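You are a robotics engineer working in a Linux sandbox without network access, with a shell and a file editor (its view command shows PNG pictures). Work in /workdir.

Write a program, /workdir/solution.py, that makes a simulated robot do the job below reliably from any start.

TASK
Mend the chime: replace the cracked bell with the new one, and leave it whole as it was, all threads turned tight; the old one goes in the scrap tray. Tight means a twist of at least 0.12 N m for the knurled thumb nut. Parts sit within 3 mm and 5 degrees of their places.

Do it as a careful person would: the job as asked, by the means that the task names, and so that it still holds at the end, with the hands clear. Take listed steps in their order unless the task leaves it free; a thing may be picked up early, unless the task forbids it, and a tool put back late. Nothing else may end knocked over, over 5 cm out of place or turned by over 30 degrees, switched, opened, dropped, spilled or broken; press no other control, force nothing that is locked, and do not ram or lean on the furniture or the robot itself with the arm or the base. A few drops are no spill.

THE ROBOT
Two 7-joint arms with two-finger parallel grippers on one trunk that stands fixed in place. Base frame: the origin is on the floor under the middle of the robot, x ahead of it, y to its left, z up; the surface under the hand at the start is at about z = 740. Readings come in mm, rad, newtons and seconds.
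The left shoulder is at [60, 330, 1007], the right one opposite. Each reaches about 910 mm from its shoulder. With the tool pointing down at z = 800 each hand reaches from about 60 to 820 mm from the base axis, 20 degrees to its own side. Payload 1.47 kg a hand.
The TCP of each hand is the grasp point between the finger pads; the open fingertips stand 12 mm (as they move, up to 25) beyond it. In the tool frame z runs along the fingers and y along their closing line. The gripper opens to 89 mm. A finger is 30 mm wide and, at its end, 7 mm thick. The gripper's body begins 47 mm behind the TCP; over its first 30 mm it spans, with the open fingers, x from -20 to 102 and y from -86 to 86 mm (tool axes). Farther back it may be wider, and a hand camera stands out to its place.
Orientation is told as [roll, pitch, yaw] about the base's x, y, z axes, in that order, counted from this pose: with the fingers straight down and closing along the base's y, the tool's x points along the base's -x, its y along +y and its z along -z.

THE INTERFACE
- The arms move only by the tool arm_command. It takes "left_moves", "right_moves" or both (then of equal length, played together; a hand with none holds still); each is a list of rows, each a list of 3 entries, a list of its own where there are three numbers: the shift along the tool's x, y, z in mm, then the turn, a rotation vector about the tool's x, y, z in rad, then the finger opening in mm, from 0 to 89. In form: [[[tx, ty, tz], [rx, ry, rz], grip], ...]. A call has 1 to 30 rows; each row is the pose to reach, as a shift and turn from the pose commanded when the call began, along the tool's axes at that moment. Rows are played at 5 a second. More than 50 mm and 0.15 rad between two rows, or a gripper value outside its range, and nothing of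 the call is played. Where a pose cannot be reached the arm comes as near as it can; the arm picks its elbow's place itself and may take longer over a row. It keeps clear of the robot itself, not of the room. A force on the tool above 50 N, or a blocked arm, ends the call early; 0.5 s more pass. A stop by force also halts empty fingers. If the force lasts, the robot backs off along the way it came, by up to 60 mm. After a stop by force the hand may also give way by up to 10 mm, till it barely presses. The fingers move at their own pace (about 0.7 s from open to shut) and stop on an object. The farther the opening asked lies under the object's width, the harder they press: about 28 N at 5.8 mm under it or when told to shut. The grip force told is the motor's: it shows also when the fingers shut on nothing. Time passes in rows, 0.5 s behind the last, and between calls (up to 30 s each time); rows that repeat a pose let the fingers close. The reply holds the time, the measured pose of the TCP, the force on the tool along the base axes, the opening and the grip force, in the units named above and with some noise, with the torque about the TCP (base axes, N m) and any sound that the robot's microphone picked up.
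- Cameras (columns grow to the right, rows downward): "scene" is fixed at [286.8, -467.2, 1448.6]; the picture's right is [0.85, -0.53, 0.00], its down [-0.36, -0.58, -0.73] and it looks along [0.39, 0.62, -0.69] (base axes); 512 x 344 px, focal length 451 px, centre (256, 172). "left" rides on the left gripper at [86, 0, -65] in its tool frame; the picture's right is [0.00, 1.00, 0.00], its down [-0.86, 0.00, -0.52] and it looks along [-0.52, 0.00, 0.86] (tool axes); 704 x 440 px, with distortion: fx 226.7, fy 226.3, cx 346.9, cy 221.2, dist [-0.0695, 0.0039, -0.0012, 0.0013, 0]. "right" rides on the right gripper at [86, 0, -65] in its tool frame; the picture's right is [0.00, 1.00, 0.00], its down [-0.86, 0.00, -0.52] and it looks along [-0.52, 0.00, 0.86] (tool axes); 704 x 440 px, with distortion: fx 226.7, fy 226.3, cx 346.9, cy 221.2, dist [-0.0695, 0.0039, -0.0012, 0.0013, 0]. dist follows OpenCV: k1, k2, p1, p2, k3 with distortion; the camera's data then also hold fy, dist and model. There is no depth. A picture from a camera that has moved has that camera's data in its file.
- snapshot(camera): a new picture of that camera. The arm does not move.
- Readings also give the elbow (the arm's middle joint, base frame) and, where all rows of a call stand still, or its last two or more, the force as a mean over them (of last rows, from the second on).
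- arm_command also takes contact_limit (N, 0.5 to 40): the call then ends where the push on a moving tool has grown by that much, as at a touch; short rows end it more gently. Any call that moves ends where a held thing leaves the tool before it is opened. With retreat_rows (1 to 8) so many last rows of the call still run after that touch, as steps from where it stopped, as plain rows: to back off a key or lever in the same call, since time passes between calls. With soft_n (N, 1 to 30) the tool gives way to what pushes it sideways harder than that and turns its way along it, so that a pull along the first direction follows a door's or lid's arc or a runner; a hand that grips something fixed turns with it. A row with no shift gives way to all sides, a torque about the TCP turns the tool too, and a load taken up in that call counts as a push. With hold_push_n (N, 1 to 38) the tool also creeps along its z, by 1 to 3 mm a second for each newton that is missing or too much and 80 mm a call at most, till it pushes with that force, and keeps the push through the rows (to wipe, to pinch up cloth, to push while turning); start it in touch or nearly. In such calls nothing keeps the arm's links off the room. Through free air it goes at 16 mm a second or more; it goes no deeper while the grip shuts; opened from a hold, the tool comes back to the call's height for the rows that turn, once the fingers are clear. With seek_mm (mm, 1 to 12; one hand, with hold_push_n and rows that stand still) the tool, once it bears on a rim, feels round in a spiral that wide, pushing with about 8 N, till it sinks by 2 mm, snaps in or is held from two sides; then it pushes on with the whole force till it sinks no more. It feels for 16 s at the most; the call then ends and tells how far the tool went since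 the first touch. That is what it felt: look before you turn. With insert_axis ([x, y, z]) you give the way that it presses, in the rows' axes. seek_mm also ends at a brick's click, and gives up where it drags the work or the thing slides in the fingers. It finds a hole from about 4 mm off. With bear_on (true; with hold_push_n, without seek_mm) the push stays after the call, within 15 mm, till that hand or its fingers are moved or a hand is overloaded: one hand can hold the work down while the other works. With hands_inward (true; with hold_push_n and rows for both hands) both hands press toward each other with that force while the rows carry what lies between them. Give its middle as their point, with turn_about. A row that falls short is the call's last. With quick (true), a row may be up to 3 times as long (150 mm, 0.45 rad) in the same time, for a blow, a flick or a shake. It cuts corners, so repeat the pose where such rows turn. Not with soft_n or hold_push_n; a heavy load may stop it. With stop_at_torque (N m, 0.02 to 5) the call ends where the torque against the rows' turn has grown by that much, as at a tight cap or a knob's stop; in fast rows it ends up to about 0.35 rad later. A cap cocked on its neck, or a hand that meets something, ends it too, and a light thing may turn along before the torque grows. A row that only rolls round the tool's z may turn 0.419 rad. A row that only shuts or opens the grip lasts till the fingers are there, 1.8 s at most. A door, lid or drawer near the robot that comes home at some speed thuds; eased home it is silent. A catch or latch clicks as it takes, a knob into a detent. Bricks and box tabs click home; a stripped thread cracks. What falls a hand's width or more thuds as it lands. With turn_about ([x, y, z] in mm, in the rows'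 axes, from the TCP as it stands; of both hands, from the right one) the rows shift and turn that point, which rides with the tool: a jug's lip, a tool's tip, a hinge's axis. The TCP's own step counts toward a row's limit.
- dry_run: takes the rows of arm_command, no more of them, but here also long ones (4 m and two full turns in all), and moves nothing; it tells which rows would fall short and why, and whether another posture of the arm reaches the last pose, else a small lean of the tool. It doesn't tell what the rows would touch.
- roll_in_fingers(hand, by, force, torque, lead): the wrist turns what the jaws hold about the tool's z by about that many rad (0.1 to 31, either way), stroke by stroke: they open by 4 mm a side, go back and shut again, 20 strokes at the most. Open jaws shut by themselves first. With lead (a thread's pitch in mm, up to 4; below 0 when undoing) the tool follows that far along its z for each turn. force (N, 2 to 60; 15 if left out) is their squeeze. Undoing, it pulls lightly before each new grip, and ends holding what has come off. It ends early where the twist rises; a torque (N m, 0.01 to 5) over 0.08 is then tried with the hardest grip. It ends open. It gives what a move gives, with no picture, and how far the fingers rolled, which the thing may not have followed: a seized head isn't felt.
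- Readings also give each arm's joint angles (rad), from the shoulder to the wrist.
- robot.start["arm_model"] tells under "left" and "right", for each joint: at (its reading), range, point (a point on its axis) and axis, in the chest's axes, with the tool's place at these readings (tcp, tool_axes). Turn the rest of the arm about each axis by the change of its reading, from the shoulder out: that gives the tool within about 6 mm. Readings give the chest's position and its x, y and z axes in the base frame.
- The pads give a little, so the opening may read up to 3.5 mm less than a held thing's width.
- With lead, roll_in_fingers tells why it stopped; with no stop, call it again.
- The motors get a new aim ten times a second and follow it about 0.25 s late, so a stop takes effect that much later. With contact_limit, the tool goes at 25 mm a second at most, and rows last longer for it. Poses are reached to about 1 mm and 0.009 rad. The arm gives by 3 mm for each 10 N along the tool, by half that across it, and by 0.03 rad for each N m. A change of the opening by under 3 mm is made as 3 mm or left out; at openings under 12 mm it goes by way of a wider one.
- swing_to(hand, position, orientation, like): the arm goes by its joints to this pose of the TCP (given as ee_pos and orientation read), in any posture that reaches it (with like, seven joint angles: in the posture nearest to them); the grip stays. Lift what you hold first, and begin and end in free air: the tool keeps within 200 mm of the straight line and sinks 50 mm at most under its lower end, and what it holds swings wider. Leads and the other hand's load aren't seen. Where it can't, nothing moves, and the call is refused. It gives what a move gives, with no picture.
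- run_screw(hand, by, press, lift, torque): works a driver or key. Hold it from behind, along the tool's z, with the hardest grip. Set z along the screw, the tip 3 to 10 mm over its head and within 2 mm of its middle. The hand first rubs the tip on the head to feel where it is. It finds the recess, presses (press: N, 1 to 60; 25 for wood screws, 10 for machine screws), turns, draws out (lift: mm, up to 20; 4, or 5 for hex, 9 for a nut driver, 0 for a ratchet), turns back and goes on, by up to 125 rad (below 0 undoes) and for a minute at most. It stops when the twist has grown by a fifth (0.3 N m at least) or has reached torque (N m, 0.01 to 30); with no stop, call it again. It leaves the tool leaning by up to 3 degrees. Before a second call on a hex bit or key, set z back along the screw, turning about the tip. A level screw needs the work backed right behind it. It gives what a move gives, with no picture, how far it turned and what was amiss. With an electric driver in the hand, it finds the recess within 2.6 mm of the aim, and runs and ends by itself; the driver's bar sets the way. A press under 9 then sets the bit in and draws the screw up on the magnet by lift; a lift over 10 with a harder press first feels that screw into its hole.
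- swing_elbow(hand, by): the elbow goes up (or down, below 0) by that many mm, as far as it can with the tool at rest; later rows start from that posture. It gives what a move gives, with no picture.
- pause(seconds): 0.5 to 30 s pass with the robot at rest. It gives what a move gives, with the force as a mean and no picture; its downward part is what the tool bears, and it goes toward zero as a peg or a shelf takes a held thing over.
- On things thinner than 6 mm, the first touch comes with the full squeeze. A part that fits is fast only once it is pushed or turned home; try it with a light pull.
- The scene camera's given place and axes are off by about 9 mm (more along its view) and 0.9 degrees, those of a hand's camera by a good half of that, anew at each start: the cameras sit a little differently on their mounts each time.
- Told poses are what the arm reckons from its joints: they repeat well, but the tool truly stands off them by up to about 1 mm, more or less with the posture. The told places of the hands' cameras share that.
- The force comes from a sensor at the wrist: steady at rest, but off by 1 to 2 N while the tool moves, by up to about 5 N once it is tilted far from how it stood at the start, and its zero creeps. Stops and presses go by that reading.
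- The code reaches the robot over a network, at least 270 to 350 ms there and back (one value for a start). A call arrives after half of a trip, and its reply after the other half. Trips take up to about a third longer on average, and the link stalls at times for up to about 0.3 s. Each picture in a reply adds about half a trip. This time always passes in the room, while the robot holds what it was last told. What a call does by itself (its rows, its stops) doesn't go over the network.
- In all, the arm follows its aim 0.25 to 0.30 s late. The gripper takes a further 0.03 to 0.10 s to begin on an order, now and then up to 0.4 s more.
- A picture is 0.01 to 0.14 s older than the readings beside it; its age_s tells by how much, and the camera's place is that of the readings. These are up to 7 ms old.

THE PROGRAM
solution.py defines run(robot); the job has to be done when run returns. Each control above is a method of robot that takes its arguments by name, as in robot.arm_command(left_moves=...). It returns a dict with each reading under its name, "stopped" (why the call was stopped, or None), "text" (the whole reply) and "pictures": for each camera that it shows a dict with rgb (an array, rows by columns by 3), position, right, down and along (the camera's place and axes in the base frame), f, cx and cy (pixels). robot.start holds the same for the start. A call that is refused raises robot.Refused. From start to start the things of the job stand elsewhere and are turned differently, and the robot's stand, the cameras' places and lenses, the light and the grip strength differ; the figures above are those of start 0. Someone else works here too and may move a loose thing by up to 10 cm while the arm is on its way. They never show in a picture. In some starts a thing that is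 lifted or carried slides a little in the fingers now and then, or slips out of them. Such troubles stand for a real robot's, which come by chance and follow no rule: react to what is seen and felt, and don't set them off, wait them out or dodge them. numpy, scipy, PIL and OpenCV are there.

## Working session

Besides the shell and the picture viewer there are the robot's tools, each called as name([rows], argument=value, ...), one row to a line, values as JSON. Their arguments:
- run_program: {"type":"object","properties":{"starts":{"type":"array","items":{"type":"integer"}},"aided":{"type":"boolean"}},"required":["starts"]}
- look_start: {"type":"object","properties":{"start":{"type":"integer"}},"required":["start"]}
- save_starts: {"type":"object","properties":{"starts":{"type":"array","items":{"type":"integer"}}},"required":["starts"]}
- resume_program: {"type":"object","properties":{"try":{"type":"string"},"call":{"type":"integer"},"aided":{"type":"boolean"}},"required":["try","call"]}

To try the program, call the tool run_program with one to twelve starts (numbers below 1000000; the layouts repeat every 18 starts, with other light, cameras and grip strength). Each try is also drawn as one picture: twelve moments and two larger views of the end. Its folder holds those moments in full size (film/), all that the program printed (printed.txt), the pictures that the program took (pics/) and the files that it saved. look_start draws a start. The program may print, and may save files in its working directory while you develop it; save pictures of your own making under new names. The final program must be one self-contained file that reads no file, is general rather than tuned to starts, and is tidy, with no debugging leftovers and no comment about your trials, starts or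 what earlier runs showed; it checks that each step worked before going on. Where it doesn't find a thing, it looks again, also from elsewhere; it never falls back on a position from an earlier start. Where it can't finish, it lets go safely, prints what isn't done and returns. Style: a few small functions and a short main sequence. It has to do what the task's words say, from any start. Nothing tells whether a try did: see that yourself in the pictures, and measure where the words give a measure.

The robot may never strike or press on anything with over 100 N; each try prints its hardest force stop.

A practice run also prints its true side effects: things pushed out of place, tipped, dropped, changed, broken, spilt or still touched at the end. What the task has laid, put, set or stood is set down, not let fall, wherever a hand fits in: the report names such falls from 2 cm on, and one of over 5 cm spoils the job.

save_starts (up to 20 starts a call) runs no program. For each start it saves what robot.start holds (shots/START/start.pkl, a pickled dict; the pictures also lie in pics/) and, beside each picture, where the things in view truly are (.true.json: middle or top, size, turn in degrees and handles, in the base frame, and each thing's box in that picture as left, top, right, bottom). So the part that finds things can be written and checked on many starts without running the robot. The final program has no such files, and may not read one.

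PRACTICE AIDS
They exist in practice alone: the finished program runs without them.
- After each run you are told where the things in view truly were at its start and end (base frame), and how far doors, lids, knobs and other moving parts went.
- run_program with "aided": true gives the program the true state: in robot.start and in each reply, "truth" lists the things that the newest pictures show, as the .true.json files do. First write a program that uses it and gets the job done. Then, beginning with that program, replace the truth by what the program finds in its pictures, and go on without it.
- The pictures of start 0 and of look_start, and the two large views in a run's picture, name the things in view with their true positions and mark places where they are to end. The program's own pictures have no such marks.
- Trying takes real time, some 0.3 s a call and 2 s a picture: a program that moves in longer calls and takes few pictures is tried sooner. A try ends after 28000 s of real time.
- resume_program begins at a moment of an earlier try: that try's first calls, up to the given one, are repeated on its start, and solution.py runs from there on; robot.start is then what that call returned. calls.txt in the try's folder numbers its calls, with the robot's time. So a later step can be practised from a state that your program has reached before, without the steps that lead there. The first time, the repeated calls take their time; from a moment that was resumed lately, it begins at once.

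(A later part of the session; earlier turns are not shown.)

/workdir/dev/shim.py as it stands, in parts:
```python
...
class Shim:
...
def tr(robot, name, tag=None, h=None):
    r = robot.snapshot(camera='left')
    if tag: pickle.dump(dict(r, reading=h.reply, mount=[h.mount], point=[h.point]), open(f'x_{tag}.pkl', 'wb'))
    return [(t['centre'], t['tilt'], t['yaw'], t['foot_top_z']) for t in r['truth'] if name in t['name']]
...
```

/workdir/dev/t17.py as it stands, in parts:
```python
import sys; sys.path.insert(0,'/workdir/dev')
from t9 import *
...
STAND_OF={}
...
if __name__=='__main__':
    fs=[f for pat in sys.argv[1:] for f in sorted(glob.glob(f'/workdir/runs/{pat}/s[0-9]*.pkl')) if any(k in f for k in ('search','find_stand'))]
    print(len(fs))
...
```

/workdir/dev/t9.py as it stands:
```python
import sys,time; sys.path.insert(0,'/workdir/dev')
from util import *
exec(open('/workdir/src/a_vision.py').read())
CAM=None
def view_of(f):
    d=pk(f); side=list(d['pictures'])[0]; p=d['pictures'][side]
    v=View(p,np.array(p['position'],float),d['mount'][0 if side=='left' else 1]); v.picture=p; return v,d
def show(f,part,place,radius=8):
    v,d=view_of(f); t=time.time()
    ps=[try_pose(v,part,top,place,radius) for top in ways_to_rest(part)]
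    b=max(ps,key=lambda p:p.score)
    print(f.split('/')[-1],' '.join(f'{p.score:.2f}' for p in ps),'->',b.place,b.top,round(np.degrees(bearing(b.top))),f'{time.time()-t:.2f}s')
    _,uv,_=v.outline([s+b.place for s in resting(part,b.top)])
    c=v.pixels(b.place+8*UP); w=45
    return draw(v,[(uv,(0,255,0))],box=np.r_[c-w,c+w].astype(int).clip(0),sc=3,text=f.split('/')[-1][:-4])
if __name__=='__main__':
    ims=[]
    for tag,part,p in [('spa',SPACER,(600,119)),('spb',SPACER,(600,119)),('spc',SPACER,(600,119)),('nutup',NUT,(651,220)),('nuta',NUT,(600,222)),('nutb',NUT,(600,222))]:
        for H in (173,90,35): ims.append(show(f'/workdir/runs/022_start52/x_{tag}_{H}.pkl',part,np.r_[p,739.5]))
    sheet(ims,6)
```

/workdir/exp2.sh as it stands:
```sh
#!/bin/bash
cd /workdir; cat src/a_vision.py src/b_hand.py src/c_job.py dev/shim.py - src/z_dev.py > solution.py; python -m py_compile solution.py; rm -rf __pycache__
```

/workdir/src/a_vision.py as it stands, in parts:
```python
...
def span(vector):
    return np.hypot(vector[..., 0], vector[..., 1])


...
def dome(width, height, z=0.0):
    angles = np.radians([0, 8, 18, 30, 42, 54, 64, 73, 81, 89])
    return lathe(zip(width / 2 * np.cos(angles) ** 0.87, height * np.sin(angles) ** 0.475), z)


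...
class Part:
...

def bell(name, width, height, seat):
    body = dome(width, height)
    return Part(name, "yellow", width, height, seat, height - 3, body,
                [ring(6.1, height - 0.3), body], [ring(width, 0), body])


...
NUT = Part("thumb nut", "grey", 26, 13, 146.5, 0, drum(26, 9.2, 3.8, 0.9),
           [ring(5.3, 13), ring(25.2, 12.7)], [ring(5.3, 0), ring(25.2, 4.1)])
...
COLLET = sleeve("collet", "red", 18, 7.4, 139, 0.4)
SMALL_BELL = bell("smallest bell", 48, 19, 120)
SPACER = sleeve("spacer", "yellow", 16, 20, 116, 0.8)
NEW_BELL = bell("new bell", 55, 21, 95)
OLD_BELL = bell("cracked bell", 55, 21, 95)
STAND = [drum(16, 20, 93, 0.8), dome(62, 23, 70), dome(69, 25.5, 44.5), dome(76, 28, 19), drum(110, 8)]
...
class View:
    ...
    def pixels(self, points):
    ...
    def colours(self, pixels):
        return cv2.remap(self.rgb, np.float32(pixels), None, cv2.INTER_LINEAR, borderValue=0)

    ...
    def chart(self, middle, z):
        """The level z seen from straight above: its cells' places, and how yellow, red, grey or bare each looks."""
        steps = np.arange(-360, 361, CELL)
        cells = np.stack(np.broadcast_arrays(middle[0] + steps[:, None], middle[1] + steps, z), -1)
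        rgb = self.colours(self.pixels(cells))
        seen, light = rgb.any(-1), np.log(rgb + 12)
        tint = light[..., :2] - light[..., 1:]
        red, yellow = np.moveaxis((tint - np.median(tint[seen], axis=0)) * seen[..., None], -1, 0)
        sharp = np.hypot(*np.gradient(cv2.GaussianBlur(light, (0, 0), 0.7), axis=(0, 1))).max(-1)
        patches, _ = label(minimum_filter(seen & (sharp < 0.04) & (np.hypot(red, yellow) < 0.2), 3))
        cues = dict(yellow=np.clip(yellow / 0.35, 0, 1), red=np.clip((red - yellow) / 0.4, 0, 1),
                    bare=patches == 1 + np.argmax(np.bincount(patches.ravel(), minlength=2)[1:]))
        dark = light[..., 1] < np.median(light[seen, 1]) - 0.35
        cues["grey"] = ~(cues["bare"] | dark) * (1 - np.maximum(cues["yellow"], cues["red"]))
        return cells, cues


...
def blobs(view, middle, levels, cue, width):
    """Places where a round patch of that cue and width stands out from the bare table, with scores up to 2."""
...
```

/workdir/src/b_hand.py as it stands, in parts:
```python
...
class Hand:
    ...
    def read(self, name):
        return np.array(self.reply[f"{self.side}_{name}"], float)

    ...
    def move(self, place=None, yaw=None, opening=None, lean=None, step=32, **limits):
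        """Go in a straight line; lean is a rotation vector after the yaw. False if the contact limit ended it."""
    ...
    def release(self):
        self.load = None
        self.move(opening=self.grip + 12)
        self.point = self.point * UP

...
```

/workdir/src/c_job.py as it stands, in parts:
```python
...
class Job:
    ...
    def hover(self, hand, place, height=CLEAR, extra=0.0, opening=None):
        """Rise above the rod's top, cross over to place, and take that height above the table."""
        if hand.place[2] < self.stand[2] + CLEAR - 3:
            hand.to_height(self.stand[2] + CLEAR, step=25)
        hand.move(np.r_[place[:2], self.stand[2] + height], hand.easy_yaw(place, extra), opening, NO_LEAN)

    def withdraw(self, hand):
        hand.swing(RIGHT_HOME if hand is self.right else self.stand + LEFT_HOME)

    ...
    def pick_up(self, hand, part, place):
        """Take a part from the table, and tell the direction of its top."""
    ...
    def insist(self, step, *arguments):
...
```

View /workdir/v/a.png

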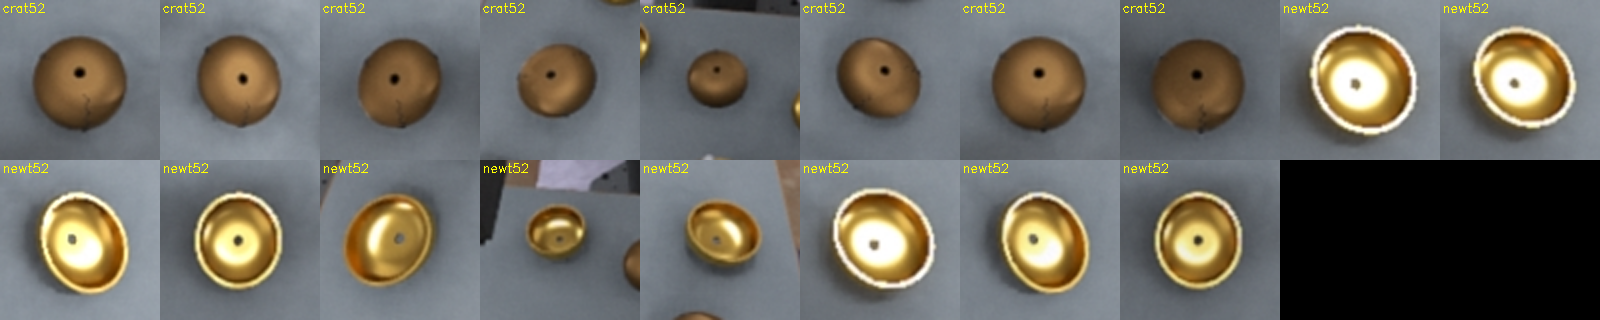

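```bash
cd /workdir; python - <<'EOF'
s=open('src/a_vision.py').read()
s=s.replace('''def bell(name, width, height, seat):
    body = dome(width, height)
    return Part(name, "yellow", width''','''def bell(name, cue, width, height, seat):
    body = dome(width, height)
    return Part(name, cue, width''')
s=s.replace('bell("smallest bell", 48','bell("smallest bell", "yellow", 48').replace('bell("new bell", 55','bell("new bell", "yellow", 55').replace('bell("cracked bell", 55','bell("cracked bell", "brown", 55')
s=s.replace('''        cues["grey"] =''','''        cues["brown"] = cues["yellow"] * (red > yellow / 2)
        cues["grey"] =''')
s=s.replace("its cells' places, and how yellow, red, grey or bare each looks.","its cells' places, and how much of each colour cue they show.")
open('src/a_vision.py','w').write(s)
EOF
cat > dev/t25.py <<'EOF'
import sys; sys.path.insert(0,'/workdir/dev')
from t17 import *
def job(f):
    v,d=view_of(f); out=[]
    if not np.any(v.mount) or 'start67' in f: return out
    S=STAND_OF[f.split('/')[-2]]; th=[t for t in d['truth'] if 'centre' in t and t['centre'][2]<756 and 'bell' in t['name']]
    cells,cues=v.chart(S,S[2]+13); bl=blobs(v,S,[S[2]+13],'brown',55)
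    for t in th:
        c=np.array(t['centre']); m=span(cells-c)<26
        if v.colours(v.pixels(cells))[m].any(-1).all() and m.any(): out.append((t['name'],c[2]>753,cues['brown'][m].mean(),max([s for b,s in bl if span(b-c)<15]+[0])))
    return out
fs=[f for pat in ('03[123]*',) for f in sorted(glob.glob(f'/workdir/runs/{pat}/s[0-9]*.pkl')) if 'search' in f]
r=sum(Pool(2).map(job,fs),[])
for key in sorted(set(x[:2] for x in r)):
    a=np.array([x[2:] for x in r if x[:2]==key]); print(key,len(a),'inside',np.percentile(a[:,0],[0,10,50,90,100]),'blob',np.percentile(a[:,1],[0,10,50,90,100]))
EOF
export OMP_NUM_THREADS=1 OPENBLAS_NUM_THREADS=1; python dev/t25.py
cat > dev/e_drop.py <<'EOF'
def run(robot):
    robot = Shim(robot); job = Job(robot); h = job.left; T = 739.46; job.stand = S = np.array([719.11, 89.57, T]); job.stacked = []
    h.mount = np.array([-1.85, 0.93, -2.45, 0.01 / 57, 0.57 / 57, 0.03 / 57]); job.tray = np.array([780, 310, T + 4])
    job.places = {k: np.array([*v, T]) for k, v in {NEW_BELL: (566, -20), SPACER: (602, 257), SMALL_BELL: (607, 164), NUT: (651, 220), COLLET: (649, 281)}.items()}
    job.withdraw(job.right)
    job.pick_up(h, OLD_BELL, np.array([783, 312, T + 4])); job.hover(h, np.array([620, 350, T]), 90); h.release(); h.move(); print(tr(robot, 'cracked'))
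    job.insist(job.scrap, OLD_BELL)
    job.insist(job.take, NUT); job.hover(h, np.array([620, 350, T]), 120); h.release(); h.move(); print(tr(robot, 'nut')); job.withdraw(h)
EOF
./exp2.sh < dev/e_drop.py
```

```text
('cracked bell', np.False_) 11 inside [0.91 0.92 0.95 0.98 0.99] blob [1.63 1.85 1.86 1.91 1.93]
('cracked bell', np.True_) 122 inside [0.26 0.66 0.99 1.   1.  ] blob [0.   0.   0.7  0.72 0.77]
('new bell', np.False_) 58 inside [0.   0.   0.03 0.06 0.08] blob [0. 0. 0. 0. 0.]
('smallest bell', np.False_) 110 inside [0.   0.01 0.07 0.1  0.11] blob [0. 0. 0. 0. 0.]
```

resume_program(try="016_start52", call=232, aided=true)

```text
start 52: the program crashed; ended at 634 s after 22 calls; force stops 0; side effects: wn cracked was dropped, not set down; picture: runs/034_start52/film.png
truly, at the start (base frame, mm): largest bell middle [720.0, 90.0, 773.0], turned -90.0 degrees; second largest bell middle [720.0, 90.0, 797.0], turned -90.0 degrees; middle bell middle [720.0, 90.0, 821.0], turned -90.0 degrees; new bell middle [621.0, -126.0, 751.0], turned 3.0 degrees; smallest bell middle [720.0, 90.0, 869.0], turned -90.0 degrees; red fibre collet middle [720.0, 90.0, 883.0], turned -90.0 degrees; knurled thumb nut middle [720.0, 90.0, 893.0], turned -90.0 degrees; cracked bell middle [720.0, 90.0, 845.0], turned -90.0 degrees; scrap top [780.0, 310.0, 744.0], turned -90.0 degrees
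truly, at the end (base frame, mm): largest bell middle [720.0, 90.0, 773.0], turned -90.0 degrees; second largest bell middle [720.0, 90.0, 797.0], turned -90.0 degrees; middle bell middle [720.0, 90.0, 821.0], turned -90.0 degrees; boxwood spacer middle [720.0, 90.0, 843.0], turned -90.0 degrees; new bell middle [566.0, -20.0, 751.0], turned -48.0 degrees; boxwood spacer middle [602.0, 257.0, 750.0], turned -78.0 degrees; smallest bell middle [607.0, 164.0, 749.0], turned -89.0 degrees; red fibre collet middle [649.0, 281.0, 744.0], turned -85.0 degrees; knurled thumb nut middle [651.0, 220.0, 746.0], turned -44.0 degrees; cracked bell middle [783.0, 316.0, 755.0], turned -72.0 degrees; scrap top [780.0, 310.0, 744.0], turned -90.0 degrees; scrap tray middle [780.0, 310.0, 752.0], turned -90.0 degrees; bell stand middle [720.0, 90.0, 820.0], turned -90.0 degrees; chime leaflet middle [990.0, 123.0, 873.0], turned -96.0 degrees; warning wheel middle [593.0, -368.0, 777.0], turned -90.0 degrees; great wheel middle [655.0, -403.0, 777.0], turned -90.0 degrees
[22|634] mishap: stopped in row 7 (left hand): the held thing left the tool; the commanded pose is now the measured one
Traceback (most recent call last):
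  File "solution.py", line 910, in run
    _run(_Proxy(robot))
    ~~~~^^^^^^^^^^^^^^^
  File "solution.py", line 864, in run
    job.pick_up(h, OLD_BELL, np.array([783, 312, T + 4])); job.hover(h, np.array([620, 350, T]), 90); h.release(); h.move(); print(tr(robot, 'cracked'))
                                                           ~~~~~~~~~^^^^^^^^^^^^^^^^^^^^^^^^^^^^^^^^
  File "solution.py", line 481, in hover
    hand.to_height(self.stand[2] + CLEAR, step=25)
    ~~~~~~~~~~~~~~^^^^^^^^^^^^^^^^^^^^^^^^^^^^^^^^
  File "solution.py", line 379, in to_height
    return self.move(np.r_[self.place[:2], z], **how)
           ~~~~~~~~~^^^^^^^^^^^^^^^^^^^^^^^^^^^^^^^^^
  File "solution.py", line 372, in move
    raise Mishap(stopped or f"the {self.side} hand did not get to its place")
<run_path>.Mishap: stopped in row 7 (left hand): the held thing left the tool; the commanded pose is now the measured one
```

```bash
cd /workdir && wc -l src/*.py && cat src/c_job.py
```

```text
  288 src/a_vision.py
  162 src/b_hand.py
  389 src/c_job.py
   44 src/z_dev.py
  883 total


# ---------------------------------------------------------------- the job

LOOKOUTS = np.array([[600, 120, 1025], [520, -80, 1025], [500, 220, 1025]])
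RIGHT_HOME = np.array([560, -520, 1035])
# Shifts from the stand.
LEFT_HOME = [-100, 220, 295]
PARKING = [-70, 130, 0]
MIDWAY = [-115, -70, 0]
MEETING = [-85, -230, 240]
ROUNDS = [([-60, 60, 0], 0), ([-80, -110, 0], 0), ([0, 0, 0], 1.6), ([0, 0, 0], 3.2), ([0, 0, 0], 4.8)]
CLEAR = ROD_TOP + 13
SURE = 1.6  # the score of a part that shows beyond doubt


class Job:
    def __init__(self, robot):
        self.left, self.right = Hand(robot, "left"), Hand(robot, "right")
        self.setbacks = Mishap, robot.Refused
        self.stand = self.tray = None
        self.stacked = [OLD_BELL, SPACER, SMALL_BELL, COLLET, NUT]
        self.places, self.tried = {}, []

    def solids(self):
        return [part.body + part.seat * UP for part in self.stacked[::-1]] + STAND

    def hover(self, hand, place, height=CLEAR, extra=0.0, opening=None):
        """Rise above the rod's top, cross over to place, and take that height above the table."""
        if hand.place[2] < self.stand[2] + CLEAR - 3:
            hand.to_height(self.stand[2] + CLEAR, step=25)
        hand.move(np.r_[place[:2], self.stand[2] + height], hand.easy_yaw(place, extra), opening, NO_LEAN)

    def withdraw(self, hand):
        hand.swing(RIGHT_HOME if hand is self.right else self.stand + LEFT_HOME)

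    # Finding things

    def calibrate(self, hand, views, shift, stations, spread):
        """Look at the stand from several (height, turn) stations; fit its place and the camera's mount."""
        for height, extra in stations:
            self.hover(hand, self.stand + shift, height, extra, opening=89)
            views.append(hand.look())
        seen_at = [find_near(view, self.solids(), self.stand).place for view in views]
        found = fit(views, self.solids(), self.stand, spread, mount=4, reaches=(6, 6, 4, 3, 2, 2), seen_at=seen_at)
        if found.match < 0.65:
            raise Mishap("the views of the stand do not agree")
        self.stand, hand.mount = found.place, found.mount

    def find_stand(self):
        hand = self.left
        table = 740 if self.stand is None else self.stand[2]
        for lookout in LOOKOUTS:
            hand.swing(lookout)
            view = hand.look()
            fits = [find_near(view, self.solids(), np.r_[blob[:2], table])
                    for blob, _ in blobs(view, lookout, table + np.array([30, 55, 80]), "yellow", 66)]
            if fits and (best := max(fits, key=lambda found: found.match)).match > 0.5:
                self.stand = best.place
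                return view
        raise Mishap("the stand is not to be seen")

    def survey(self):
        """Find the stand and its height, calibrate the left camera on it, and note the tray and the new bell."""
        hand = self.left
        views = [self.find_stand()]
        self.calibrate(hand, views, 0, [(230, 0), (190, 4.7), (180, 3.1), (180, 1.6), (ROD_TOP, 0)], [10, 10, 5])
        hand.move(self.stand + (ROD_TOP + 20) * UP)
        hand.move(opening=15)
        if hand.to_height(self.stand[2] + ROD_TOP - 15, step=0.7, contact_limit=2):
            raise Mishap("the nut is not where it was seen")
        found = fit(views, self.solids(), np.r_[self.stand[:2], hand.place[2] - ROD_TOP], [3, 3, 0], mount=4)
        self.stand, hand.mount = found.place, found.mount
        self.tray = tray_in(views[0], self.stand)
        for pose in self.candidates(views[0], NEW_BELL):
            if pose.score > SURE:
                self.places[NEW_BELL] = pose.place

    def over_stand(self, opening=None):
        """The view from above the rod, after following the stand if it has been moved."""
        for _ in range(4):
            self.hover(self.left, self.stand, opening=opening)
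            view = self.left.look()
            found = fit([view], self.solids(), self.stand, [3, 3, 0])
            if found.match < 0.6:
                self.find_stand()
            elif span(found.place - self.stand) > 1:
                self.stand = found.place
            else:
                return view
        raise Mishap("the stand does not keep its place")

    def search(self, last):
        """Views from above the last known place of a thing, then from all round the stand."""
        hand = self.left
        stations = [(self.stand + shift, 260, extra) for shift, extra in ROUNDS]
        if last is not None and hand.slack(last + CLEAR * UP) > -60:
            stations.insert(0, (last, CLEAR, 0))
        for place, height, extra in stations:
            self.hover(hand, place, height, extra)
            yield hand.look()

    def over_tray(self):
        for _ in range(4):
            trays = (tray_in(view, self.stand) for view in self.search(self.tray))
            self.tray = next((tray for tray in trays if tray is not None), None)
            if self.tray is not None and span(self.tray - self.left.place) < 10:
                return
        raise Mishap("the scrap tray is not to be seen")

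    def is_taken(self, place, part):
        """Whether another part, rather than this one, was last seen at that place."""
        nearest = min(self.places, key=lambda other: span(place - self.places[other]), default=part)
        return nearest is not part and span(place - self.places[nearest]) < (nearest.width + part.width) / 2 - 8

    def candidates(self, view, part):
        """The poses within reach in which the view shows something like the part on the table."""
        stack = self.stand + np.concatenate([ring(6, ROD_TOP), *self.solids()])
        for blob, score in blobs(view, self.stand, [self.stand[2] + 0.6 * part.height], part.cue, part.width):
            if score > 0.9 and max(self.left.slack(blob), self.right.slack(blob)) > -105 and not view.hides(stack, blob):
                pose = sight(view, part, np.r_[blob[:2], self.stand[2]], 10)
                yield pose._replace(score=pose.score + score / 2 - 0.6 * self.is_taken(blob, part))

    def locate(self, part):
        """The place of a part on the table; if it does not show well, the next try feels for it on the rod."""
        def worth(pose):
            return pose.score - 0.25 * sum(span(pose.place - tried) < 15 for tried in self.tried)

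        best = on_rod = Pose(self.stand, UP, SURE - 0.15)
        for view in self.search(self.places.get(part)):
            best = max([best, *self.candidates(view, part)], key=worth)
            if worth(best) > SURE:
                break
        self.tried.append(best.place)
        if best is on_rod:
            self.stacked.append(part)
            raise Mishap(f"the {part.name} is not to be seen")
        self.places[part] = best.place
        return best.place

    # Taking

    def grasp_yaw(self, hand, part, place, top):
        """The turn of the wrist that keeps the gripper off the stack and the fingers over bare table."""
        cells, cues = hand.look().chart(place, place[2])

        def cost(extra):
            axes = turn(hand.easy_yaw(place, extra) * UP)
            ahead, aside, _ = (self.stand - place) @ axes
            gap = np.hypot(max(ahead - 35, -115 - ahead, 0), max(abs(aside) - 86, 0))
            pads = [axes @ [x, y * (part.width / 2 + 17), 0] for x in (-14, 0, 14) for y in (-1, 1)]
            blocked = sum(not cues["bare"][tuple(np.int32(pad[:2] / CELL + len(cells) / 2))] for pad in pads)
            return max(45 - gap, 0) + 2 * blocked + abs(extra) + 12 * abs(axes[:, 1] @ top)

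        squared = (hand.sign * (bearing(top) - hand.easy_yaw(place)) + 0.2) % (np.pi / 2)
        return min(np.arange(0, 5.7, 0.2) - 0.2 if top[2] else np.arange(squared, 5.7, np.pi / 2) - 0.2, key=cost)

    def lower_to(self, hand, part, place, height):
        """Lower the open fingers beside the part until their lowest corner is at that height above place."""
        dip = np.abs(hand.axes[2, :2]) @ [15, part.width / 2 + 15]
        if not hand.move(place + (height + dip * (dip > 1)) * UP, step=5, contact_limit=6):
            raise Mishap(f"the hand met something at the {part.name}")

    def descend(self, hand, part, place, top):
        """Come down to just above a part, seeing on the way that it is still there and how it rests."""
        off_middle = not top[2] or span(place - self.stand) < 74
        hand.point = fingertips(part.width) + [10 * off_middle, 0, 0]
        self.hover(hand, place, opening=part.width + 16)
        self.hover(hand, place, extra=self.grasp_yaw(hand, part, place, top))
        for height in (90, 35):
            self.lower_to(hand, part, place, height)
            place, top, score = sight(hand.look(), part, place, 8)
            if score < 0.42:
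                raise Mishap(f"the {part.name} is no longer there")
        return place, top

    def pick_up(self, hand, part, place):
        """Take a part from the table, and tell the direction of its top."""
        place, top = self.descend(hand, part, place, UP)
        if not top[2]:
            place, top = self.descend(hand, part, place, top)
        self.lower_to(hand, part, place, 10 if top[2] < 0 else 1)
        place, _, score = try_pose(hand.look(), part, top, place, 8)
        if score < 0.25:
            raise Mishap(f"the {part.name} is no longer there")
        hand.settle(np.r_[place[:2], hand.place[2]], tries=2)
        by_ends = abs(hand.axes[:, 1] @ top) > 0.7
        hand.shut_on(part, NUT_HUB if part is NUT and top[2] < 0 else part.height if by_ends else part.width, place)
        self.tried.clear()
        return top

    def relay(self, part, place):
        """Let the nearer hand put a part where the left one reaches it straight from above."""
        hand = max(self.left, self.right, key=lambda hand: hand.slack(place))
        if hand is self.right:
            self.withdraw(self.left)
            if not hand.mount.any():
                self.calibrate(hand, [], [-90, -40, 0], [(260, 0), (180, 0), (180, 1)], [0, 0, 0])
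        self.pick_up(hand, part, place)
        self.let_go()

    def turn_over(self, part):
        """Pass a part that lay upside down to the right hand, which takes it by its top and stands it."""
        left, right, meeting = self.left, self.right, self.stand + MEETING
        underside, quarter = meeting + [0, part.height, 0], np.array([np.pi / 2, 0, 0])
        left.swing(self.stand + [-105, -20, MEETING[2]])
        left.move(meeting, np.pi, lean=-quarter)
        right.point = fingertips(part.width) - (1 if part.hollow else 6.5) * UP
        try:
            right.move(underside - [0, 60, 0], -np.pi / 2, part.width + 16, quarter)
            if not right.move(underside, step=5, contact_limit=6):
                raise Mishap("the hands met")
            right.shut_on(part, part.width, underside)
            left.release()
        finally:
            left.move(meeting + [0, 50, 0])
        self.withdraw(left)
        self.let_go()

    def fetch(self, part):
        """Take a part from the table, after bringing it into reach and righting it if need be."""
        hand = self.left
        for _ in range(5):
            place = self.locate(part)
            if hand.slack(place + 40 * UP) < 10:
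                self.relay(part, place)
                continue
            top = self.pick_up(hand, part, place)
            if top[2] > 0 or part is OLD_BELL:
                return hand.note_hold()
            if top[2]:
                self.turn_over(part)
            else:
                self.park(hand, MIDWAY, tip=1.15 if hand.grip == part.width else 0)
        raise Mishap(f"the {part.name} does not come to stand upright")

    def lift_off(self, part):
        """Take the top part off the rod; if it is not there, the next try looks for it on the table."""
        hand = self.left
        hand.point = fingertips(part.width)
        self.over_stand(opening=part.width + 16)
        seat = self.stand + part.seat * UP
        self.stacked.pop()
        self.lower_to(hand, part, seat, 1)
        hand.settle(seat + UP, tries=2)
        hand.shut_on(part, part.width, seat)
        self.tried.clear()
        if part is NUT:
            self.unscrew()
        hand.note_hold()
        if not hand.to_height(self.stand[2] + CLEAR, step=5, contact_limit=10):
            hand.release()
            self.stacked.append(part)
            raise Mishap(f"the {part.name} sticks on the rod")

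    def unscrew(self):
        hand = self.left
        hand.release()
        if not any("come off" in hand.roll(by=-31, lead=-1) for _ in range(6)):
            raise Mishap("the nut does not come off")
        hand.shut_on(NUT, NUT.width, hand.place)

    def take(self, part):
        if part in self.stacked:
            self.lift_off(part)
        else:
            self.fetch(part)
        self.places.pop(part, None)

    # Putting

    def set_down(self, hand, place, tip=0.0):
        """Lower the held part until it bears; tip leans the hand over first, to stand a part that lay on its side."""
        part = hand.load
        hand.move(place + (40 if tip else 20) * UP, lean=tip * level(hand.yaw + np.pi / 2))
        if hand.to_height(place[2] - 8, step=1.2, contact_limit=3):
            raise Mishap(f"the {part.name} found nothing to stand on")
        hand.release()
        hand.to_height(place[2] + 45)
        self.places[part] = place
        if sight(hand.look(), part, place, 15).score < 0.42:
            raise Mishap(f"the {part.name} is not where it was put")

    def park(self, hand, shift=PARKING, tip=0.0):
        """Put the held part on bare table near that shift from the stand, well back from the table's edge."""
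        wish = self.stand + shift
        self.hover(hand, wish)
        cells, cues = hand.look().chart(wish, wish[2])
        room = distance_transform_edt(cues["bare"]) * CELL - hand.load.width / 2
        cramped = np.maximum(30 + 20 * tip - room, 0) + np.maximum(135 - span(cells - self.stand), 0)
        cost = span((cells - wish) * [1.5, 1, 0]) + 10 * cramped + 1000 * (self.left.slack(cells + 40 * UP) < 20)
        spot = cells.reshape(-1, 3)[np.argmin(cost)]
        self.hover(hand, spot, extra=2.7 if tip else 0)
        self.set_down(hand, spot, tip)

    def thread_on(self, part):
        """Feel the held part onto the rod and lower it until it bears."""
        hand = self.left
        hand.check_hold(self.over_stand())
        entry = self.stand + (ROD_TOP - part.hollow) * UP
        hand.settle(entry + 3 * UP, tries=3)
        hand.check_hold(hand.look())
        if not hand.to_height(entry[2] - 4.5, step=0.6, contact_limit=2.5):
            hand.feel_for_hole()
        if hand.place[2] > entry[2] - 3.5:
            raise Mishap(f"the {part.name} does not go over the rod")
        seat = self.stand[2] + part.seat + (6.5 if part is NUT else 0)
        for _ in range(4):
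            if hand.place[2] < seat + 1.5:
                self.stacked.append(part)
                return hand.release()
            hand.to_height(seat - 5, step=2, contact_limit=3, soft_n=1.5)
            hand.follow(hand.reply)
        raise Mishap(f"the {part.name} does not come down to its seat")

    def tighten(self):
        hand = self.left
        for _ in range(6):
            hand.settle(np.r_[self.stand[:2], max(hand.place[2] - 1, self.stand[2] + NUT.seat + 1)], tries=2)
            if "rose to the torque" in hand.roll(by=31, lead=1, torque=0.2):
                return
        raise Mishap("the nut does not get tight")

    def check_seated(self, part):
        view, seat = self.over_stand(opening=part.width + 16), self.stand + part.seat * UP
        found = fit([view], [part.body], seat, [0.3, 0.3, 3], tilt=0.05, reaches=(4, 3, 2, 2))
        if found.match < 0.5 or abs(found.place[2] - seat[2]) > 2:
            raise Mishap(f"the {part.name} does not sit in its place")

    # Steps

    def take_off(self, part):
        self.take(part)
        self.park(self.left)

    def scrap(self, part):
        """Lay the part in the tray, unless it has slipped into it."""
        if part not in self.stacked:
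            self.over_tray()
            if sight(self.left.look(), part, self.tray, 40).score > 0.8:
                self.places[part] = self.tray
                return
        self.take(part)
        self.over_tray()
        self.set_down(self.left, self.tray)

    def put_on(self, part):
        self.take(part)
        self.thread_on(part)
        if part is NUT:
            self.tighten()
        self.check_seated(part)

    def let_go(self):
        """Put whatever is still held on the table, and note where a lost part was last felt."""
        for hand, shift in ((self.right, MIDWAY), (self.left, PARKING)):
            if hand.load and hand.holds():
                self.park(hand, shift)
            elif hand.load:
                self.places[hand.load] = np.r_[hand.place[:2], self.stand[2]]
                hand.release()
            if hand is self.right and span(hand.place - RIGHT_HOME) > 20:
                self.withdraw(hand)

    def insist(self, step, *arguments):
        for tries_left in range(9, -1, -1):
            try:
                self.let_go()
                return step(*arguments)
            except self.setbacks:
                if not tries_left:
                    raise


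def run(robot):
    job = Job(robot)
    todo = ([("take off", job.take_off, part) for part in (NUT, COLLET, SMALL_BELL, SPACER)]
            + [("scrap", job.scrap, OLD_BELL)]
            + [("put on", job.put_on, part) for part in (NEW_BELL, SPACER, SMALL_BELL, COLLET, NUT)])
    try:
        job.insist(job.survey)
        while todo:
            job.insist(*todo[0][1:])
            del todo[0]
    except job.setbacks as reason:
        print(f"Gave up: {reason}. Not done:", ", ".join(f"{verb} the {part.name}" for verb, _, part in todo))
    if job.stand is not None:
        with suppress(*job.setbacks):
            job.insist(job.withdraw, job.left)
```

```bash
cd /workdir && cat src/b_hand.py && cat src/z_dev.py && cat mk.sh exp2.sh dev/e_drop.py dev/lg.sh
```

```text
# ---------------------------------------------------------------- moving

NO_LEAN = np.zeros(3)


def fingertips(opening):
    """The point between the fingertips at that opening, from the TCP in the hand's axes."""
    return -np.interp(opening, [0, 12, 26, 48, 55, 70, 89], [24.5, 25.2, 25.1, 23.2, 22.1, 18.6, 12.3]) * UP


class Hand:
    """One arm. Its axes are the base's when it points down at yaw 0; moves lead its working point."""

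    def __init__(self, robot, side):
        self.robot, self.side, self.sign = robot, side, 1 if side == "left" else -1
        self.shoulder = np.add(robot.start["arm_model"][side]["point"][1], robot.start["chest position"])
        self.point, self.opening, self.lean = fingertips(20), 89, NO_LEAN
        self.load = self.grip = self.held_at = None
        self.follow(robot.start)
        picture = robot.start["pictures"][side]
        self.camera, self.mount = (picture["position"] - self.tcp) @ camera_axes(picture), np.zeros(6)

    def read(self, name):
        return np.array(self.reply[f"{self.side}_{name}"], float)

    def measured(self):
        return self.read("ee_pos"), Rotation.from_euler("xyz", self.read("orientation")).as_matrix()

    @property
    def place(self):
        return self.tcp + self.axes @ self.point

    def follow(self, reply):
        """Go on from where the reply says the hand is; the last joint tells the yaw's whole turns."""
        self.reply = reply
        self.tcp, self.axes = self.measured()
        about = bearing(self.tcp - self.shoulder) + self.sign * (self.read("joint angles")[6] + np.pi)
        unstretched = self.stretch(self.tcp + self.point[2] * self.axes[:, 2], self.lean).T @ self.axes
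        _, _, z, w = Rotation.from_matrix(unstretched).as_quat()
        self.yaw = about + (2 * np.arctan2(z, w) - about + np.pi) % (2 * np.pi) - np.pi
        self.leaning = Rotation.from_matrix(unstretched @ turn(-self.yaw * UP)).as_rotvec()

    def easy_yaw(self, place, extra=0.0):
        """The yaw over place that is extra rad from the near end of the wrist's range."""
        return bearing(place - self.shoulder) + self.sign * (0.45 + extra)

    def slack(self, place, back=UP):
        """How much farther than place the arm could reach with its wrist in the direction back from there."""
        wrist = place + 272 * back - self.shoulder
        return 648.8 - np.hypot(span(wrist) - 75.9, wrist[..., 2])

    def stretch(self, place, lean):
        """The outward tilt of the fingers that the reach demands, with their tips at place."""
        angle = np.clip((5 - self.slack(place, turn(lean) @ UP)) / 255, 0, 0.45)
        return turn(angle * level(bearing(place - self.shoulder) - np.pi / 2))

    def move(self, place=None, yaw=None, opening=None, lean=None, step=32, **limits):
        """Go in a straight line; lean is a rotation vector after the yaw. False if the contact limit ended it."""
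        self.opening = self.opening if opening is None else opening
        self.lean = self.lean if lean is None else lean
        first = np.r_[self.place, self.leaning, self.yaw]
        last = np.r_[self.place if place is None else place, self.lean, self.yaw if yaw is None else yaw]
        way, twist = np.linalg.norm(last[:3] - first[:3]), np.linalg.norm(last[3:] - first[3:])
        path = np.linspace(first, last, int(way / step + twist / 0.13) + 2)
        path, size, to_tool = np.r_[path[1:], [last]], 20 if twist > 2.8 else 30, [-1, 1, -1]
        for k in range(0, len(path), size):
            rows = []
            for pose in path[k:k + size]:
                place, lean, yaw = pose[:3], pose[3:6], pose[6]
                axes = turn(lean) @ turn(yaw * UP)
                axes = self.stretch(place - axes[:, :2] @ self.point[:2], lean) @ axes
                tcp = place - axes @ self.point
                rows.append([((tcp - self.tcp) @ self.axes * to_tool).tolist(),
                             (Rotation.from_matrix(self.axes.T @ axes).as_rotvec() * to_tool).tolist(), self.opening])
            self.reply = self.robot.arm_command(**{f"{self.side}_moves": rows}, **limits)
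            stopped = self.reply["stopped"]
            if stopped or np.linalg.norm(self.read("ee_pos") - tcp) > 8:
                self.follow(self.reply)
                if stopped and "as much as was asked" in stopped:
                    return False
                self.lean = self.leaning
                raise Mishap(stopped or f"the {self.side} hand did not get to its place")
            self.tcp, self.axes, self.leaning, self.yaw = tcp, axes, lean, yaw
            if self.load and not self.holds():
                raise Mishap(f"the {self.load.name} has slipped out of the fingers")
        return True

    def to_height(self, z, **how):
        return self.move(np.r_[self.place[:2], z], **how)

    def settle(self, place, tries=5):
        """Go to place and take out what the readings show to be left of the sideways error."""
        self.move(place)
        for _ in range(tries):
            tcp, axes = self.measured()
            error = place - tcp - axes @ self.point
            if span(error) < 0.3:
                break
            self.move(self.place + 0.8 * error)

    def swing(self, place):
        """Rise, then go to place by the joints, ending with the elbow straight up."""
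        if self.place[2] < 960:
            self.to_height(970, step=25)
        yaw, self.lean = self.easy_yaw(place), NO_LEAN
        joints = [-self.sign * bearing(place - self.shoulder), 0.3, 0, 1.4, 0, 1.45, -2.7]
        self.follow(self.robot.swing_to(hand=self.side, position=(place - turn(yaw * UP) @ self.point).tolist(),
                                        orientation=[0, 0, yaw], like=joints))

    def feel_for_hole(self):
        rows = [[[0, 0, 0], [0, 0, 0], self.opening]] * 2
        self.follow(self.robot.arm_command(**{f"{self.side}_moves": rows}, hold_push_n=4, seek_mm=2))

    def look(self):
        self.reply = self.robot.pause(seconds=0.5)
        picture = self.robot.snapshot(camera=self.side)["pictures"][self.side]
        return View(picture, self.read("ee_pos") + camera_axes(picture) @ self.camera, self.mount)

    def holds(self):
        return -4 < self.read("width") - self.grip < 2.5 and self.read("gripper_force") > 5

    def shut_on(self, part, grip, place):
        """Grip the part, which is grip wide between the fingers; its place becomes the working point."""
        self.grip = grip
        self.move(opening=0)
        if not self.holds():
            self.move(opening=part.width + 16)
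            raise Mishap(f"the fingers missed the {part.name}")
        tcp, axes = self.measured()
        self.load, self.point = part, (place - tcp) @ axes * [1, 0, 1]

    def release(self):
        self.load = None
        self.move(opening=self.grip + 12)
        self.point = self.point * UP

    def roll(self, **how):
        self.follow(self.robot.roll_in_fingers(hand=self.side, force=15, **how))
        return self.reply["text"]

    def load_pose(self, view):
        """Where the held part lies in the hand's axes, by a free fit and by one at its known height in the hand."""
        part, (tcp, axes) = self.load, self.measured()
        solids, place = [part.top[0], part.body], tcp + axes @ self.point

        def between_fingers(rim):
            return np.abs((rim - tcp) @ axes[:, 1]) < 0.4 * part.width

        return [found._replace(place=(found.place - tcp) @ axes) for found in (
            fit([view], solids, place, [3, 3, 3], tilt=0.1, keep=between_fingers),
            fit([view], solids, place, [3, 3, 0], keep=between_fingers))]

    def note_hold(self):
        self.held_at = self.load_pose(self.look())[1].place
        self.point[0] = (self.point[0] + self.held_at[0]) / 2

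    def check_hold(self, view):
        free, known = self.load_pose(view)
        if not self.holds() or known.match < 0.5 or span(known.place - self.held_at) > 0.7 or free.tilt > 12:
            raise Mishap(f"the {self.load.name} has slid in the fingers")


# ---- development wrapper (not part of the final program)
import pickle as _pk, traceback as _tb, sys as _sys
_log = open('log.txt', 'w', buffering=1); _S = dict(t=0, n=0, call=0, last=None, hands=[])
np.set_printoptions(precision=2, suppress=True, linewidth=200)
def _say(*a): print(f"[{_S['call']}|{_S['t']:.0f}]", *a, file=_log)
def _where(): return '>'.join(f.name for f in _tb.extract_stack() if f.name not in ('run', 'call', 'wrap', '_where', 'insist', '<module>', '<lambda>', '<genexpr>', '__init__') and 'solution' in f.filename)
class _Proxy:
    def __init__(s, r): s.r, s.start, s.Refused = r, r.start, r.Refused
    def __getattr__(s, name):
        def call(**kw):
            r = getattr(s.r, name)(**kw); _S['call'] += 1
            if name == 'snapshot':
                _S['n'] += 1; _pk.dump(dict(r, reading=_S['last'], mount=[h.mount for h in _S['hands']], point=[h.point for h in _S['hands']]), open(f"s{_S['n']:03d}_{(['x', 'x'] + _where().split('>'))[-2]}.pkl", 'wb')); _say('pic', _S['n'], _where(), *[f"{t['name'][:9]}{[round(c) for c in t['centre']]}t{t['tilt']}" for t in r.get('truth', []) if 'centre' in t and t['centre'][2] < 770 and 'tray' not in t['name'] and t['centre'][1] > -330])
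                return r
            _S['t'], _S['last'] = r['time'], {k: v for k, v in r.items() if k != 'pictures'}
            side = 'right' if 'right_moves' in kw or kw.get('hand') == 'right' else 'left'
            extra = [l.replace("; the commanded pose now lies on the row's line, as far along as the tool got", '').replace('the force on the tool changed by as much as was asked', 'touch') for l in r['text'].split('\n') if not l.startswith(('left_', 'right_', 'chest', 'time', 'left joints', 'right joints'))]
            F = np.array(r[side+'_wrist_force'])
            if name != 'pause' or extra: _say('mv', side[0], _where(), np.array(r[side+'_ee_pos']), np.array(r[side+'_orientation']), 'F', F, 'w', r[side+'_width'], 'gf', r[side+'_gripper_force'], 'el', round(r[side+'_elbow'][1]), *extra)
            return r
        return call
_mi = Mishap.__init__
def _minit(s, *a): _mi(s, *a); _say('MISHAP', _where(), *a); print(f"[{_S['call']}|{_S['t']:.0f}] mishap:", *a)
Mishap.__init__ = _minit
_fit = fit
def fit(views, solids, place, spread, *a, **k):
    o = _fit(views, solids, place, spread, *a, **k)
    if not _S.get('quiet'): _say('fit', _where().rsplit('>', 1)[0], o.place, 'd', o.place-place, f'tilt {o.tilt:.1f} m {o.match:.2f}', f"c {o.contrast:.2f}", *([o.mount*[1,1,1,57,57,57]] if k.get('mount') else []))
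    return o
_lp = Hand.load_pose
def _load_pose(s, view):
    o = _lp(s, view); _say('HOLD', s.load.name, 'point', s.point, *[f'{f.place} t{f.tilt:.1f} m{f.match:.2f}' for f in o]); return o
Hand.load_pose = _load_pose
_ji = Job.__init__
def _jinit(s, r): _ji(s, r); _S['hands'] = s.left, s.right
Job.__init__ = _jinit
_sight = sight
def sight(*a):
    _S['quiet'] = True; o = _sight(*a); _S['quiet'] = False; _say('sight', _where().rsplit('>', 1)[0], a[1].name, o.place, o.top, f'{o.score:.2f}'); return o
_run = run
def run(robot):
    _run(_Proxy(robot))
#!/bin/bash
# usage: mk.sh [dev]
cd /workdir; cat src/a_vision.py src/b_hand.py src/c_job.py > solution.py
[ "$1" = dev ] && cat src/z_dev.py >> solution.py
python -m py_compile solution.py && wc -l solution.py; rm -rf __pycache__
#!/bin/bash
cd /workdir; cat src/a_vision.py src/b_hand.py src/c_job.py dev/shim.py - src/z_dev.py > solution.py; python -m py_compile solution.py; rm -rf __pycache__
def run(robot):
    robot = Shim(robot); job = Job(robot); h = job.left; T = 739.46; job.stand = S = np.array([719.11, 89.57, T]); job.stacked = []
    h.mount = np.array([-1.85, 0.93, -2.45, 0.01 / 57, 0.57 / 57, 0.03 / 57]); job.tray = np.array([780, 310, T + 4])
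    job.places = {k: np.array([*v, T]) for k, v in {NEW_BELL: (566, -20), SPACER: (602, 257), SMALL_BELL: (607, 164), NUT: (651, 220), COLLET: (649, 281)}.items()}
    job.withdraw(job.right)
    job.pick_up(h, OLD_BELL, np.array([783, 312, T + 4])); job.hover(h, np.array([620, 350, T]), 90); h.release(); h.move(); print(tr(robot, 'cracked'))
    job.insist(job.scrap, OLD_BELL)
    job.insist(job.take, NUT); job.hover(h, np.array([620, 350, T]), 120); h.release(); h.move(); print(tr(robot, 'nut')); job.withdraw(h)
#!/bin/bash
# usage: lg.sh run from to [grep-pattern]
awk -F'[][|]' -v a=$2 -v b=$3 '$2>=a && $2<=b' /workdir/runs/$1/log.txt | grep -E "${4:-.}" | sed -E 's/ hardest press of base, trunk or arm so far: ([0-9]+) N/ HP\1/; s/ stops so far: [0-9]+, the hardest at ([0-9]+) N/ ST\1/; s/(put_on|take_off|scrap)>take>//; s/>(to_height>)?move / /; s/stopped in row ([0-9]+) \([a-z ]+\)/row\1/; s/ +/ /g; s/\[ /[/g; s/; the commanded pose is now the measured one//; s/>_minit//' | cut -c1-${W:-190}
```

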